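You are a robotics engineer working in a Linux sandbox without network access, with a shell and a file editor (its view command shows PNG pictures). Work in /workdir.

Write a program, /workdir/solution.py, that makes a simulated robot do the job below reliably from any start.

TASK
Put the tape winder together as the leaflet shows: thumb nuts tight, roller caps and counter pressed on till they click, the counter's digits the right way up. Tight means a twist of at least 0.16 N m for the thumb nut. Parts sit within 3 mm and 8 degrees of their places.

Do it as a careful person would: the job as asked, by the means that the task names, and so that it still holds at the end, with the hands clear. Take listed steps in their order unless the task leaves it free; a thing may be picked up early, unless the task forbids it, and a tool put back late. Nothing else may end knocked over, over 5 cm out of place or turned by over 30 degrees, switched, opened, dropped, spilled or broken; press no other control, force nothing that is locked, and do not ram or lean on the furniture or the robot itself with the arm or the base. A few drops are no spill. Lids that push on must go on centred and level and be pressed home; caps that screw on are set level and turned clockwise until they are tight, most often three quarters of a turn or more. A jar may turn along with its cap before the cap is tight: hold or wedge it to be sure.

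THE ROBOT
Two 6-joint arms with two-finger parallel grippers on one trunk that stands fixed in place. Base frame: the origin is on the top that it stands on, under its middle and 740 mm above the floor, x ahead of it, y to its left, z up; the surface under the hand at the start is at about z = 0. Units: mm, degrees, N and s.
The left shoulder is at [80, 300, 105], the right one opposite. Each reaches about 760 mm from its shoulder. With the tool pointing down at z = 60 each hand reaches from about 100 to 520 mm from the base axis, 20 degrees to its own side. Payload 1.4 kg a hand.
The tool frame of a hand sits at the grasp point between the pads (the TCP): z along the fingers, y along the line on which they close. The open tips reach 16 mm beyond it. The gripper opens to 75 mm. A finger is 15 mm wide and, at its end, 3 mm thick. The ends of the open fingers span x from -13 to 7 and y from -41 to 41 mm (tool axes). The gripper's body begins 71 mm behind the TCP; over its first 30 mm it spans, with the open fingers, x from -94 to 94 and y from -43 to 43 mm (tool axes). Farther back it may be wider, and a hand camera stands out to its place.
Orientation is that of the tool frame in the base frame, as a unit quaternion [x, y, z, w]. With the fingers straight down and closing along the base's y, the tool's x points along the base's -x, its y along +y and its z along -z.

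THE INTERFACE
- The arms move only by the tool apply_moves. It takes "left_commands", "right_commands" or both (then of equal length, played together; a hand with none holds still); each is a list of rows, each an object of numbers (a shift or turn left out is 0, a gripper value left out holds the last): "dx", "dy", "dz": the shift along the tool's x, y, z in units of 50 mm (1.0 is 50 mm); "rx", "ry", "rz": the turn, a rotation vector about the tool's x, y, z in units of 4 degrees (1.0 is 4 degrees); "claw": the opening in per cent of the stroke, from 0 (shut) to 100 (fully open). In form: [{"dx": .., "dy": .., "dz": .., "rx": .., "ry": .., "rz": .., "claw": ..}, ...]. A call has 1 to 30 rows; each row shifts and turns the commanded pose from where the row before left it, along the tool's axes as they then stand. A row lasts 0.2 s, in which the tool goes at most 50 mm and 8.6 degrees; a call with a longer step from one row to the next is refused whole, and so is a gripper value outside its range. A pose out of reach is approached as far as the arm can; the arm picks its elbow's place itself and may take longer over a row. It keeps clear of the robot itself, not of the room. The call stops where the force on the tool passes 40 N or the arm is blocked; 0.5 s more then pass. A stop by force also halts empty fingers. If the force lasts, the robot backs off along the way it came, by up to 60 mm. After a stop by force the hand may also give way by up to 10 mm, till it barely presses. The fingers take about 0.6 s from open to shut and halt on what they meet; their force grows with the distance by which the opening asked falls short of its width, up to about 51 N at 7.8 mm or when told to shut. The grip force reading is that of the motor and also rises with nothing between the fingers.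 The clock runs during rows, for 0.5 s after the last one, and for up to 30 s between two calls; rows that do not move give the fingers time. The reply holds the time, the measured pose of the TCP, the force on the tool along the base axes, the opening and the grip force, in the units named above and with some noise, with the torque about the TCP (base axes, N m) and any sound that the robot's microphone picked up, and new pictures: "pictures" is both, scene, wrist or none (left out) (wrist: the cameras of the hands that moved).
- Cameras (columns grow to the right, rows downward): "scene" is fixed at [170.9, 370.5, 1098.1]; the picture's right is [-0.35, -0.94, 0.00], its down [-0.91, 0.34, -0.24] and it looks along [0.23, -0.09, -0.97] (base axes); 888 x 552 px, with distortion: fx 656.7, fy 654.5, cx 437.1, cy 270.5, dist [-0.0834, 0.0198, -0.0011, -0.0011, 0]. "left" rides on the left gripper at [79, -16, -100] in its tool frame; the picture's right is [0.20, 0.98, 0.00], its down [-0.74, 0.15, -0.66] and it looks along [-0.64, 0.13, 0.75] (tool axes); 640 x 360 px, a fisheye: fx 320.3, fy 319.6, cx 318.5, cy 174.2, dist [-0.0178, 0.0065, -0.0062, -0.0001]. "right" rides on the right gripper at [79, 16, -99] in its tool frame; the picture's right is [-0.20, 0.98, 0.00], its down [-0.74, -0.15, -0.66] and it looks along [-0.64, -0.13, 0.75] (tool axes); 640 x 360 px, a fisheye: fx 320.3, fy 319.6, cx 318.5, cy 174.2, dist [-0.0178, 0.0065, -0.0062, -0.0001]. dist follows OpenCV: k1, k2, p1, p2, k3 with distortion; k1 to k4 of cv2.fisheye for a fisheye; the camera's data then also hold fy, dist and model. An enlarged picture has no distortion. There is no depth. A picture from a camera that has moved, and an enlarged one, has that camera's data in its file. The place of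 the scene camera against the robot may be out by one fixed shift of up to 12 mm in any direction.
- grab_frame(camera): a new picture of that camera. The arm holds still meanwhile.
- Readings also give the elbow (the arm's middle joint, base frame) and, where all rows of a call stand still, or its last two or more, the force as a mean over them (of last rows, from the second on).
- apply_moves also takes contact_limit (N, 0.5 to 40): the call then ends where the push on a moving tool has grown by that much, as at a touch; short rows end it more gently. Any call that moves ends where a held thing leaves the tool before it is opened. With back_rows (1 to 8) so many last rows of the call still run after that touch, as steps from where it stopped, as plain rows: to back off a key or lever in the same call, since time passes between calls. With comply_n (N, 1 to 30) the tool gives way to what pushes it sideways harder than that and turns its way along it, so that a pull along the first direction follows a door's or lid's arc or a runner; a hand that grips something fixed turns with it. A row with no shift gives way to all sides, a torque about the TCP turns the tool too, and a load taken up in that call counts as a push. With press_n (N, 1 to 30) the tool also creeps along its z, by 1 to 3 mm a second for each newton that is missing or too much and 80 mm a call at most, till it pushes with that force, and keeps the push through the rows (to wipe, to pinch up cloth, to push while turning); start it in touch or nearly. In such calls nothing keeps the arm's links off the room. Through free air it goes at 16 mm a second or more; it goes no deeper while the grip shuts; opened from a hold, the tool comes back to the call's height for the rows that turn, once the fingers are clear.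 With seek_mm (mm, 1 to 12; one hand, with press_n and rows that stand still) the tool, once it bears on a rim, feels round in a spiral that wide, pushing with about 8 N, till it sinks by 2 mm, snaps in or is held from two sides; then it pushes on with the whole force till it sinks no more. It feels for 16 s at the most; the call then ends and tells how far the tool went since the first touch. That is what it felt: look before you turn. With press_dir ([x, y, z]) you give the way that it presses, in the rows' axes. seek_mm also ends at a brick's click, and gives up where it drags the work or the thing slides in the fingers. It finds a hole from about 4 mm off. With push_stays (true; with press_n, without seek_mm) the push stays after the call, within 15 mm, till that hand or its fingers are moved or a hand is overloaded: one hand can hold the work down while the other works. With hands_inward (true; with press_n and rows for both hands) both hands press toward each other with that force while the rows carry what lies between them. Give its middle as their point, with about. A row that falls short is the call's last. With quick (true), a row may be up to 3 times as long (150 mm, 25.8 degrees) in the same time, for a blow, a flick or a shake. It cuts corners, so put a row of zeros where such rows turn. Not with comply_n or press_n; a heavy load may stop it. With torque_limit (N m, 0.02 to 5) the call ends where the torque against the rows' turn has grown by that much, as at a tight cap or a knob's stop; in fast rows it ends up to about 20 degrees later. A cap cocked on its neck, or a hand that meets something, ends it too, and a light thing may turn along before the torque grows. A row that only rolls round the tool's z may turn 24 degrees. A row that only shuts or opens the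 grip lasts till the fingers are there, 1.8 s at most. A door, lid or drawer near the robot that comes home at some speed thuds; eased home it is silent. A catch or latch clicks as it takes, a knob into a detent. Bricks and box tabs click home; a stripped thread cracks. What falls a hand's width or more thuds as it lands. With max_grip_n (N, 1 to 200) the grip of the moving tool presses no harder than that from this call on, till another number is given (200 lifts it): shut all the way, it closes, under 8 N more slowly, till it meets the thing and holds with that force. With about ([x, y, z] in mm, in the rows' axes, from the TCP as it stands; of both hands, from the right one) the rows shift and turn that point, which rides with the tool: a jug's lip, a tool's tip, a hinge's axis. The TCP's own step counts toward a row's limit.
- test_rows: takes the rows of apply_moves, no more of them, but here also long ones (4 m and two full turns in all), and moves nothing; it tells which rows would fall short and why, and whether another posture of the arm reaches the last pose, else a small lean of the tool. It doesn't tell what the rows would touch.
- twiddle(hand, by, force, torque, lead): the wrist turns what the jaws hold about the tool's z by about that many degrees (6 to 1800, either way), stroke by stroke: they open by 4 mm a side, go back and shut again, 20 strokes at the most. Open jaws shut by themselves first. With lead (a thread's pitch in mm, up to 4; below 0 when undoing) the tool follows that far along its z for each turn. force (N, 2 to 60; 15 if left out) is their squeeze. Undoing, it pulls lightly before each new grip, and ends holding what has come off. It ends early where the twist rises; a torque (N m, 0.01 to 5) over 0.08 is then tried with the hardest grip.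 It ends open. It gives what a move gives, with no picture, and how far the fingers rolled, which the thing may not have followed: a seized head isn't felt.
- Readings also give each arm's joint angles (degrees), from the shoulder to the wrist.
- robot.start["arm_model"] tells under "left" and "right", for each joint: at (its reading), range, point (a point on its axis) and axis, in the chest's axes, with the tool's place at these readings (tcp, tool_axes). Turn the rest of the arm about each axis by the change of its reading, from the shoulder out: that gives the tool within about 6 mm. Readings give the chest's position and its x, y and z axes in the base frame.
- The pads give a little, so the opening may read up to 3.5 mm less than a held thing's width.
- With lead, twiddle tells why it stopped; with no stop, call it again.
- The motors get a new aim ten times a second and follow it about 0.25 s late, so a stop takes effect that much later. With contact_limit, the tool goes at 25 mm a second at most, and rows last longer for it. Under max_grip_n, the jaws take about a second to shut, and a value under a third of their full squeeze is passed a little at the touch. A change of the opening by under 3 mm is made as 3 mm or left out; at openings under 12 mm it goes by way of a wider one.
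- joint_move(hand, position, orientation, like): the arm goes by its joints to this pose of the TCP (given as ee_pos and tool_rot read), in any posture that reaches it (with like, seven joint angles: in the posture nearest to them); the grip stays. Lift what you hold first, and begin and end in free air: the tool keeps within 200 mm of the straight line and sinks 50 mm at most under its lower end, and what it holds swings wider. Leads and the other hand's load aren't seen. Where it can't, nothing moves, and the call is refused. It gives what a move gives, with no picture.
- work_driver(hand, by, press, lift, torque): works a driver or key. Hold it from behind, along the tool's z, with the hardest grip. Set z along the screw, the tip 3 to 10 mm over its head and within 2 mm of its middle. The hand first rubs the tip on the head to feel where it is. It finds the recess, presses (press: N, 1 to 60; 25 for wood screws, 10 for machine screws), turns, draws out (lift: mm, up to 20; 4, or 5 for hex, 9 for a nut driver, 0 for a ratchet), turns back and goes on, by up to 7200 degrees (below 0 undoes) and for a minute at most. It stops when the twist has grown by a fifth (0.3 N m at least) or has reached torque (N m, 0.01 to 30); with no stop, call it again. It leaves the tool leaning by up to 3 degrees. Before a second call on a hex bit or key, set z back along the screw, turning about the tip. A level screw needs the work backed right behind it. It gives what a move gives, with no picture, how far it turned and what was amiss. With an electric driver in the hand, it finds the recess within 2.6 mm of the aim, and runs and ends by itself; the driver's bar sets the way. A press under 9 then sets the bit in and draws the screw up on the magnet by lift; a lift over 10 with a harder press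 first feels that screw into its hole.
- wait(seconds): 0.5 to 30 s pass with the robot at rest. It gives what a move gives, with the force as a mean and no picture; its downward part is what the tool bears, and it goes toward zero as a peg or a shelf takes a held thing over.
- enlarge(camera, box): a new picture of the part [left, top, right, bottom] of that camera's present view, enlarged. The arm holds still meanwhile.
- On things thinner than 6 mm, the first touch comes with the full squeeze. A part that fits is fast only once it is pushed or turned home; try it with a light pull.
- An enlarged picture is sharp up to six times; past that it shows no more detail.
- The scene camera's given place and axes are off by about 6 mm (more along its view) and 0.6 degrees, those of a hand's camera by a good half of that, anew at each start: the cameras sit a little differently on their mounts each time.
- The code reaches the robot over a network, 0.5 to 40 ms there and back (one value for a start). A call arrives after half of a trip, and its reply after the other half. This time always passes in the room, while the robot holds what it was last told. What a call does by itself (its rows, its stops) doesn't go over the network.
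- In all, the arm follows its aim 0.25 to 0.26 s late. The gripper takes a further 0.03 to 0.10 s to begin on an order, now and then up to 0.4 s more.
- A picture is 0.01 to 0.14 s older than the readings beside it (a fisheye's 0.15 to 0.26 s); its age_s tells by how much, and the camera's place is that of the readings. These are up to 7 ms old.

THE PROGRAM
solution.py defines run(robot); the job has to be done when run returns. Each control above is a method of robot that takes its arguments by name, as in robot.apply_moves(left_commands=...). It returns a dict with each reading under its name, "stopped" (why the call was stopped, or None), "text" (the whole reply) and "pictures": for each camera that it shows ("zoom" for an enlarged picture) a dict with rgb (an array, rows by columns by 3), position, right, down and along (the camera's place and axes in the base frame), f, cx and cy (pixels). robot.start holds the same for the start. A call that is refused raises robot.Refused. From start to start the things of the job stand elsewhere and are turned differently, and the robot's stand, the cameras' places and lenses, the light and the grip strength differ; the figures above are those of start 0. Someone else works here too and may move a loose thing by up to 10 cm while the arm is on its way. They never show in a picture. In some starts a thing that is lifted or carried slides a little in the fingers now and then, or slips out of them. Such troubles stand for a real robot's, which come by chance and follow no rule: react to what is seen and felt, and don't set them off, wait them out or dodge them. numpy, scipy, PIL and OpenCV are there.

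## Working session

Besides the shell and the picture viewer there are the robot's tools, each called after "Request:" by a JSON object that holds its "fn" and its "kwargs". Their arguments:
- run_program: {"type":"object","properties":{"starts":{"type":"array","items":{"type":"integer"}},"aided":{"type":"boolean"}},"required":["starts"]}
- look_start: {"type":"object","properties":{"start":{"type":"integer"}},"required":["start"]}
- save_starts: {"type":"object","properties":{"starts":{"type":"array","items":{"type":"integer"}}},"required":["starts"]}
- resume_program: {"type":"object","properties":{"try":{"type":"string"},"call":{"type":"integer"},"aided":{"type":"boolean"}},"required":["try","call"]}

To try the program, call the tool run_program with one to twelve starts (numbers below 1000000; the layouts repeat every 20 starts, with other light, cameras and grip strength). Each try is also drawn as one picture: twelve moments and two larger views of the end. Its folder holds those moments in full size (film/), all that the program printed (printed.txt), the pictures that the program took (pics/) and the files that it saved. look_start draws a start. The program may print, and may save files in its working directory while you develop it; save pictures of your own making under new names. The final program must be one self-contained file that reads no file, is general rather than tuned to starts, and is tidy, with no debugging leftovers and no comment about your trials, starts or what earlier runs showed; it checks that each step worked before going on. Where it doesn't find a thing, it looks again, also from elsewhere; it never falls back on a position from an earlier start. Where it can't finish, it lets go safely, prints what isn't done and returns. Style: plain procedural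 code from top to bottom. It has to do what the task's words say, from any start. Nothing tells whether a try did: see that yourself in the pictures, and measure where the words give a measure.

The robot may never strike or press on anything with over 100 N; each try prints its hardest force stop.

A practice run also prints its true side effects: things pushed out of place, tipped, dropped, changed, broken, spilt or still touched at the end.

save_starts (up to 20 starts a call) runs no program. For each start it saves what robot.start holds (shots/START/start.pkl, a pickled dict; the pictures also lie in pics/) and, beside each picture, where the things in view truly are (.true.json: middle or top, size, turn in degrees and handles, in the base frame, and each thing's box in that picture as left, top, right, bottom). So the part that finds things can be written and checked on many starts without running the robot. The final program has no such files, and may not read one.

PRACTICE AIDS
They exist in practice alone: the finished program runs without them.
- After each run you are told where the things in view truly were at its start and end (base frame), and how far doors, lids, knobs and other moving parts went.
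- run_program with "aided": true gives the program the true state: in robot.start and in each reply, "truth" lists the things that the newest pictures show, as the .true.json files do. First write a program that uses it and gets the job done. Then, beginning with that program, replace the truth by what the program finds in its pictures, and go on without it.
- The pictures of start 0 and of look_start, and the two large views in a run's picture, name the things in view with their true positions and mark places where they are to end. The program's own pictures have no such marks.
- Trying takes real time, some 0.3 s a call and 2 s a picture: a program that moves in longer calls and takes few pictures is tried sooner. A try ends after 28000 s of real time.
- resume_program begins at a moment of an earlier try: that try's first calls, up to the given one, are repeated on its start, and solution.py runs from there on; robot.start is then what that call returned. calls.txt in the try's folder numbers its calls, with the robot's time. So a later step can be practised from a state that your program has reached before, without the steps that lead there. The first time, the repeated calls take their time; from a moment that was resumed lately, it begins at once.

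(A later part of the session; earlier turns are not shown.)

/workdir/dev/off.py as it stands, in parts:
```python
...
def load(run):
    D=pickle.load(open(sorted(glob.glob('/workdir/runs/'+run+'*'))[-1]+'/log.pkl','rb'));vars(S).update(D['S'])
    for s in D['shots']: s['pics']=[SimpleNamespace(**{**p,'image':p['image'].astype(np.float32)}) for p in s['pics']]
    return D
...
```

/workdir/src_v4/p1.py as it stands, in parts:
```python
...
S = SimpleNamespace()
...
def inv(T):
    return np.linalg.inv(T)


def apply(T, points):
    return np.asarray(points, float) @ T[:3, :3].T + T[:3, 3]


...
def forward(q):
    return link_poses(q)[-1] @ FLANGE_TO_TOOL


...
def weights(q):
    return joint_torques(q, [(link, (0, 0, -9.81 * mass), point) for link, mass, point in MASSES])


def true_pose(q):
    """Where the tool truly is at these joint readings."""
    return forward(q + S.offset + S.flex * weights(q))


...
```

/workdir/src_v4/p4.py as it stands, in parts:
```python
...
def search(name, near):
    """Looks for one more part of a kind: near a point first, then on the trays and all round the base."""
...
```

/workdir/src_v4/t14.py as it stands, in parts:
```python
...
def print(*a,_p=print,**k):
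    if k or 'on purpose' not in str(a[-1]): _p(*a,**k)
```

```bash
cd /workdir; for d in runs/0[2-4]*_start*; do l=$(grep -m1 "\] arm " $d/log.txt 2>/dev/null | sed 's/.*arm [0-9]* \[//; s/\] rms.*//' | awk '{print $2,$3,$4,$5,$6}'); [ -n "$l" ] && echo "${d##*start} $l"; done | sort -n | awk '{ if (c[$1]++<1) print $1%20, $0}' | sort -n | head -40
```

```text
0 40 -0.97 0.31 6.33 0.39 0.16
1 1 -0.7 -0.24 -0.36 1.53 2.62
1 21 -0.61 -0.25 -0.56 1.56 2.59
2 22 -0.59 -0.06 2.36 -0.07 1.46
3 3 -0.65 -0.81 -1.75 1.01 3.44
3 43 -0.78 -0.48 -2.11 1.04 3.57
4 44 -0.53 -0. -0.07 0.36 4.08
5 25 -0.89 0.46 -2.15 -1.01 -1.48
5 5 -0.54 0.01 -2.04 -0.92 -1.38
6 46 -0.67 0.12 -1.66 0.45 0.24
7 47 -0.75 0.25 0.91 -0.89 2.05
7 7 -0.81 0.15 0.82 -0.92 2.07
8 48 -1.07 0.14 2.84 -0.25 -2.55
9 49 -0.59 0.4 -1.82 0.52 -2.95
9 9 -0.67 0.17 -1.64 0.51 -3.05
10 10 -0.78 0.7 5.12 1.72 -2.2
10 50 -1.12 0.74 5.05 1.71 -2.07
12 12 -0.98 0.33 -1.19 -1.35 -0.24
13 13 -0.77 0.48 2.21 0.33 2.55
14 14 -0.99 0.87 3.23 0.38 -0.09
15 15 -0.58 -0.03 -2.18 0.5 1.8
16 16 -0.8 0.44 3.95 -0.39 -1.22
19 39 -0.95 0.53 -2.03 -0.52 2.15
```

```bash
cd /workdir; cat > dev/q7.py <<'E'
exec(open('/workdir/dev/off.py').read())
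import re
A={'counter':[(595.4,432.8)],'empty core':[(647,484)],'full roll':[(701.4,538.9)],'lower flange':[(778,445.4),(693,360.6)]}
sh={40:(0,0),43:(0,0),44:(-35.4,-35.4),46:(-35.4,-35.4),47:(-70.7,0),48:(0,0),49:(0,0),50:(-35.4,-35.4)}
B={40:(438,298),43:(433,311),44:(423,244),46:(411,275),47:(379,283),48:(444,296),49:(447,295),50:(419,243)}
def jac(q):
    T=forward(q);J=[]
    for u in np.eye(6):
        P=forward(q+1e-3*u);J.append(np.r_[(P-T)[:3,3],Rotation.from_matrix(P[:3,:3]@T[:3,:3].T).as_rotvec()*1000]/1e-3)
    return np.array(J).T*180/np.pi/1000   # m/rad
def newpose(q,shf,lam,w=1):
    W=np.diag([1,1,1,w,w,w]);J=W@jac(q)
    d=np.degrees(J.T@np.linalg.solve(J@J.T+lam**2*np.eye(6),np.r_[shf/1000,0,0,0]))
    return forward(q+S.offset+S.flex*weights(q)+d),d
np.set_printoptions(precision=1)
for s in map(int,sys.argv[1:]):
    run='043_start%d'%s;D=load(run);L=open('/workdir/runs/%s/log.txt'%run).read()
    q0=D['moves'][0]['q'];shf=(forward(q0)-true_pose(q0))[:3,3]
    b=np.array(re.search(r'11 base \[(.*?)\]',L).group(1).split(),float)
    berr=np.r_[B[s],0]-b[:3]
    print(s,'start shift',shf,'base shift',berr)
    for c,kind_,n,p,rest in re.findall(r'\[(\d+)\] (found|loose) ([a-z ]+) \[(.*?)\](.*)',L):
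        if n not in A or (kind_=='loose' and float(rest.split()[-2])<.7): continue
        p=np.array(p.split(),float);e=min((p+berr-np.r_[np.add(x,sh[s]),4] for x in A[n]),key=np.linalg.norm)
        if np.linalg.norm(e)>28: continue
        m=[m for m in D['moves'] if m['call']<=int(c)][-1];q=m['q'];out=[]
        for lam in (0,.01,.02):
            T,d=newpose(q,shf,lam);P=T@inv(true_pose(q))
            out.append(apply(P,p)-p-berr+e)
        print(c,kind_,n[:7],'q3 %.0f/%.0f'%(q[2],m['aim'][2]),'err',e,'->',*out,'dq3 %.0f'%newpose(q,shf,0)[1][2])
E
python3 dev/q7.py 40 50 48 43 | head -90
```

```text
40 start shift [29.1 -1.3 -5.1] base shift [29.3 -2.3 -3. ]
48 found empty c q3 34/32 err [13.   3.5  6. ] -> [ 4.   2.2 -2.9] [ 4.3  2.3 -2.7] [ 4.4  2.4 -2.6] dq3 -24
48 found full ro q3 34/32 err [20.7  7.8  0.2] -> [11.8  6.5 -8.5] [12.   6.6 -8.3] [12.2  6.6 -8.2] dq3 -24
48 found counter q3 34/32 err [14.7  2.2  1.8] -> [ 5.7  1.  -7.2] [ 5.9  1.  -7. ] [ 6.1  1.1 -7. ] dq3 -24
54 found lower f q3 35/36 err [9.  2.1 2.4] -> [-0.3  1.5 -6.7] [-0.1  1.5 -6.6] [ 0.1  1.6 -6.5] dq3 -25
54 found lower f q3 35/36 err [9.3 2.4 2. ] -> [ 0.   1.7 -7. ] [ 0.2  1.8 -6.8] [ 0.4  1.8 -6.6] dq3 -25
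61 loose counter q3 32/31 err [14.9  3.7  5.5] -> [-3.  -0.2 -5.1] [-1.5  0.2 -4.5] [ 0.5  0.8 -3.6] dq3 -33
74 loose counter q3 33/32 err [12.4  2.7  4.8] -> [-1.7 -0.2 -4.6] [-1.  -0.  -4.3] [-0.   0.3 -3.8] dq3 -29
93 loose counter q3 32/26 err [ 7.1  0.1 -8.8] -> [-10.   -2.9 -19. ] [ -8.8  -2.6 -18.5] [ -7.2  -2.1 -17.8] dq3 -32
111 loose counter q3 38/37 err [5.9 3.4 3.6] -> [-4.2  2.3 -3.8] [-4.2  2.3 -3.8] [-4.3  2.3 -3.9] dq3 -25
113 loose counter q3 35/36 err [11.2  4.2  5. ] -> [-4.2  1.7 -3.4] [-3.6  1.9 -3.2] [-2.7  2.1 -2.8] dq3 -30
152 loose lower f q3 60/62 err [-6.4  7.7 -2.6] -> [-9.9  8.1 -6.5] [-10.1   8.1  -6.6] [-10.8   7.9  -6.7] dq3 -14
176 loose lower f q3 32/31 err [19.9  3.1  2.3] -> [-1.3 -1.7 -6.1] [ 0.3 -1.3 -5.7] [ 2.7 -0.6 -5.1] dq3 -35
186 loose lower f q3 33/34 err [18.9  4.1  1.2] -> [-0.8 -0.4 -6.7] [ 0.4  0.  -6.4] [ 2.3  0.5 -5.9] dq3 -33
200 loose lower f q3 37/37 err [15.5  2.8 -3.7] -> [-0.5  1.8 -9.7] [-0.1  1.9 -9.6] [ 0.4  1.9 -9.5] dq3 -30
204 loose lower f q3 55/58 err [ 5.3  1.7 -5.2] -> [ 0.1  2.  -8.7] [-0.2  2.  -8.8] [-1.   1.9 -8.9] dq3 -17
206 loose lower f q3 66/68 err [-8.9 -5.6 -5.2] -> [-12.2  -5.   -8.4] [-12.4  -5.   -8.5] [-13.1  -5.   -8.6] dq3 -14
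399 loose full ro q3 42/43 err [-23.8   5.1   0.7] -> [-30.    3.4  -4.4] [-30.2   3.3  -4.5] [-30.8   3.   -4.7] dq3 -20
50 start shift [24.  -6.8 -4.8] base shift [22.8 -6.6 -3.4]
47 found full ro q3 40/39 err [ 0.9  5.8 -2.8] -> [-0.7  5.5 -6.5] [-1.   5.5 -6.6] [-1.5  5.4 -7. ] dq3 -14
47 found empty c q3 40/39 err [-0.4  3.7 -0.5] -> [-2.   3.4 -4.4] [-2.3  3.4 -4.6] [-2.9  3.3 -5. ] dq3 -14
47 found lower f q3 40/39 err [ 0.3  5.5 -1.5] -> [-1.4  5.2 -5.5] [-1.6  5.2 -5.6] [-2.2  5.1 -6. ] dq3 -14
47 found lower f q3 40/39 err [ 1.9  3.9 -1.4] -> [ 0.2  3.6 -5.6] [-0.1  3.6 -5.7] [-0.7  3.5 -6.1] dq3 -14
47 found counter q3 40/39 err [ 0.2  2.2 -0. ] -> [-1.5  1.9 -4. ] [-1.7  1.9 -4.2] [-2.3  1.8 -4.6] dq3 -14
60 loose counter q3 46/45 err [-0.1  3.6 -0.4] -> [-1.7  3.1 -3.7] [-1.9  3.  -3.8] [-2.6  2.8 -4.1] dq3 -14
62 loose counter q3 50/51 err [-0.1  3.  -1.1] -> [-1.4  2.4 -4.1] [-1.7  2.4 -4.2] [-2.3  2.2 -4.4] dq3 -13
87 loose lower f q3 35/34 err [ 7.2  3.7 -0. ] -> [-1.2  2.9 -5.7] [-1.   2.8 -5.6] [-1.   2.8 -5.6] dq3 -24
89 loose lower f q3 37/39 err [ 6.6  4.6 -0.4] -> [-1.1  3.7 -5.1] [-1.1  3.7 -5.1] [-1.4  3.6 -5.2] dq3 -23
117 loose lower f q3 40/40 err [ 4.4  4.4 -1.7] -> [-0.   2.9 -5.4] [-0.3  2.8 -5.4] [-0.9  2.7 -5.6] dq3 -18
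121 loose lower f q3 54/56 err [-9.7  0.  -4.5] -> [-11.2  -0.8  -7. ] [-11.4  -0.9  -7.1] [-12.1  -1.   -7.2] dq3 -13
123 loose lower f q3 63/66 err [-26.7  -4.8  -4.6] -> [-27.2  -5.3  -6.9] [-27.4  -5.4  -6.9] [-27.9  -5.5  -7. ] dq3 -10
166 loose empty c q3 38/38 err [ 1.8  4.4 -0.3] -> [-2.5  2.9 -4.4] [-2.6  2.9 -4.5] [-3.2  2.8 -4.7] dq3 -18
168 loose empty c q3 45/46 err [ 0.9  2.  -1.2] -> [-1.5  1.  -4.3] [-1.7  0.9 -4.4] [-2.5  0.7 -4.6] dq3 -15
209 loose full ro q3 35/34 err [ 4.4  4.6 -0. ] -> [-0.6  2.  -4.2] [-0.7  2.  -4.2] [-1.   1.8 -4.4] dq3 -20
213 loose full ro q3 52/53 err [-11.7  -5.8  -3.3] -> [-12.6  -6.6  -5.8] [-12.8  -6.7  -5.8] [-13.4  -6.9  -6. ] dq3 -11
48 start shift [12.8 -1.4 -4.1] base shift [13.2 -1.1 -3. ]
47 found full ro q3 37/35 err [ 3.1  3.5 -4.3] -> [ 1.5  3.1 -6.3] [ 1.3  3.1 -6.4] [ 0.8  2.9 -6.7] dq3 -9
47 found empty c q3 37/35 err [ 0.3  1.6 -1.5] -> [-1.2  1.2 -3.4] [-1.4  1.2 -3.6] [-1.9  1.1 -3.9] dq3 -9
47 found counter q3 37/35 err [ 0.2  0.9 -1.1] -> [-1.3  0.5 -3.1] [-1.5  0.4 -3.2] [-2.1  0.3 -3.6] dq3 -9
47 found lower f q3 37/35 err [-0.6  1.4 -1.5] -> [-2.2  1.  -3.6] [-2.4  0.9 -3.7] [-2.9  0.8 -4. ] dq3 -9
47 found lower f q3 37/35 err [ 0.3  1.2 -1.6] -> [-1.2  0.9 -3.7] [-1.4  0.8 -3.8] [-1.9  0.7 -4.1] dq3 -9
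134 loose lower f q3 53/56 err [-3.4  6.  -2.7] -> [-4.6  5.6 -4.2] [-4.7  5.6 -4.2] [-5.2  5.5 -4.3] dq3 -7
136 loose lower f q3 60/62 err [-15.9  18.2  -2.7] -> [-16.9  17.9  -4.1] [-17.   17.8  -4.1] [-17.4  17.8  -4.2] dq3 -6
182 loose lower f q3 39/39 err [ 2.9 -0.3 -2. ] -> [ 0.6 -1.  -3.8] [ 0.4 -1.1 -3.9] [-0.3 -1.3 -4. ] dq3 -11
186 loose lower f q3 44/47 err [-7.2 -3.  -3.7] -> [-9.1 -3.6 -5.2] [-9.3 -3.7 -5.3] [-10.   -3.8  -5.4] dq3 -9
188 loose lower f q3 57/59 err [-24.5  -6.3  -3.5] -> [-25.6  -6.7  -4.8] [-25.7  -6.8  -4.9] [-26.1  -6.9  -4.9] dq3 -7
236 loose empty c q3 28/28 err [ 3.3  2.2 -1.3] -> [-2.   0.5 -4.3] [-1.9  0.5 -4.3] [-2.   0.5 -4.3] dq3 -17
238 loose empty c q3 35/37 err [ 1.9  1.  -1.2] -> [-1.1 -0.1 -3.2] [-1.3 -0.1 -3.3] [-2.  -0.3 -3.5] dq3 -12
276 loose full ro q3 43/42 err [ 2.4 -0.7 -4.2] -> [ 0.9 -1.4 -5.8] [ 0.7 -1.5 -5.9] [ 0.1 -1.8 -6. ] dq3 -8
280 loose full ro q3 58/60 err [-7.7 -7.  -4.1] -> [-8.7 -7.4 -5.5] [-8.8 -7.5 -5.5] [-9.1 -7.6 -5.6] dq3 -6
282 loose full ro q3 67/69 err [-19.7 -16.9  -3.5] -> [-20.5 -17.3  -4.9] [-20.6 -17.3  -4.9] [-20.8 -17.4  -4.9] dq3 -5
43 start shift [-9.9 -0.2  1.6] base shift [-8.7 -1.2  1.9]
47 found full ro q3 32/31 err [-1.6  1.5 -2.5] -> [-4.2  2.1 -3.9] [-3.6  2.3 -3.4] [-2.2  2.8 -2.5] dq3 10
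47 found counter q3 32/31 err [-0.9  0.2 -0.8] -> [-3.5  0.7 -2.1] [-2.9  0.9 -1.6] [-1.5  1.4 -0.6] dq3 10
47 found empty c q3 32/31 err [-1.5  1.1 -1.3] -> [-4.1  1.7 -2.7] [-3.4  1.9 -2.2] [-2.   2.4 -1.2] dq3 10
47 found lower f q3 32/31 err [-3.3  2.5 -0.9] -> [-5.9  3.1 -2.3] [-5.3  3.3 -1.8] [-3.9  3.7 -0.9] dq3 10
47 found lower f q3 32/31 err [ 0.2  1.6 -1.6] -> [-2.4  2.2 -3. ] [-1.8  2.4 -2.5] [-0.4  2.8 -1.5] dq3 10
60 loose counter q3 38/38 err [-1.   0.3 -2. ] -> [-3.6  1.1 -2.9] [-3.1  1.2 -2.7] [-1.8  1.3 -2.1] dq3 9
62 loose counter q3 51/51 err [-1.6 -0.2 -3.1] -> [-3.4  0.7 -3.6] [-3.2  0.7 -3.5] [-2.7  0.8 -3.3] dq3 6
103 loose lower f q3 58/59 err [-4.7  5.8 -3.7] -> [-6.4  6.7 -4.1] [-6.2  6.7 -4.1] [-5.8  6.8 -4. ] dq3 5
105 loose lower f q3 62/64 err [-15.7  20.6  -3.1] -> [-17.2  21.5  -3.5] [-17.1  21.6  -3.5] [-16.8  21.6  -3.4] dq3 5
151 loose lower f q3 34/35 err [ 0.5  4.4 -3.7] -> [-3.1  5.1 -4.5] [-2.2  5.2 -4.3] [-0.2  5.4 -3.9] dq3 12
155 loose lower f q3 44/45 err [-4.9 -3.1 -5.9] -> [-7.2 -2.2 -6.4] [-6.9 -2.2 -6.3] [-5.9 -2.1 -6.2] dq3 8
157 loose lower f q3 55/57 err [-18.3 -16.8  -5.1] -> [-20.1 -15.9  -5.4] [-19.9 -15.9  -5.4] [-19.4 -15.8  -5.3] dq3 6
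165 loose lower f q3 86/88 err [ 7.2 25.4 -3.7] -> [ 5.8 26.4 -4. ] [ 5.8 26.4 -4. ] [ 6.  26.4 -4. ] dq3 4
167 loose lower f q3 92/94 err [-9.5 14.3 -3. ] -> [-10.8  15.3  -3.3] [-10.8  15.3  -3.3] [-10.6  15.3  -3.3] dq3 3
180 loose lower f q3 47/48 err [-14.5  21.3  -3.3] -> [-16.5  22.1  -3.8] [-16.2  22.2  -3.8] [-15.5  22.3  -3.6] dq3 7
242 loose empty c q3 39/40 err [-2.   0.9 -3.6] -> [-4.3  1.5 -4.3] [-3.9  1.7 -4.2] [-2.8  2.  -3.8] dq3 8
244 loose empty c q3 47/47 err [-2.4  1.5 -3.3] -> [-4.3  2.2 -3.8] [-4.   2.3 -3.7] [-3.4  2.5 -3.5] dq3 7
249 loose empty c q3 47/47 err [-2.4  2.  -2.9] -> [-4.3  2.7 -3.4] [-4.1  2.8 -3.3] [-3.4  3.1 -3.1] dq3 7
279 loose full ro q3 42/42 err [-0.3  0.6 -2.9] -> [-2.5  1.1 -3.4] [-2.1  1.3 -3.3] [-1.3  1.7 -3.1] dq3 8
283 loose full ro q3 56/57 err [-8.  -6.8 -4.2] -> [-9.6 -6.1 -4.6] [-9.5 -6.  -4.5] [-9.1 -5.8 -4.5] dq3 5
```

```bash
cd /workdir && ls && wc -l src/*.py && cat b.sh && cat src/t0.py && ls dev
```

```text
L
LL
b.sh
dev
pics
runs
shots
solution.py
src
src_v1
src_v2
src_v3
src_v4
start0
    57 src/dbg.py
   364 src/p1.py
   375 src/p2.py
   159 src/p3.py
   205 src/p4.py
   147 src/p5.py
   334 src/p6.py
    82 src/p7.py
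   222 src/p8.py
     4 src/t0.py
     8 src/t1.py
    27 src/t10.py
    22 src/t11.py
     7 src/t12.py
    17 src/t13.py
    28 src/t14.py
    11 src/t15.py
    11 src/t16.py
    15 src/t2.py
    34 src/t3.py
    24 src/t4.py
    27 src/t5.py
    21 src/t6.py
    25 src/t7.py
    27 src/t8.py
    15 src/t9.py
  2268 total
cd /workdir; cat src/p?.py src/$1.py src/dbg.py > solution.py
_do_job=do_job
def do_job(job):
    DBG.draw=True
    _do_job(job)
cal1.py
cal2.py
crank.py
dims.py
dims2.py
dims3.py
e.py
e1.py
e2.py
e3.py
e4.py
e5.py
ed.py
fing.py
fing2.py
fits1.pkl
fits2.pkl
fits3.pkl
geo1.py
geo2.py
j1.py
j2.py
kin.py
knob.py
leaf.py
lib0.py
mv.py
o1.py
o2.py
o3.py
o4.py
off.py
plan1.py
q1.py
q2.py
q3.py
q4.py
q5.py
q6.py
q7.py
r1.py
r3.py
reach.py
reach2.py
s2.py
s3.py
s4.py
s5.py
s6.py
s7.py
s8.py
s9.py
sheet.py
stiff.py
v.py
vc.py
vis.py
vo.py
```

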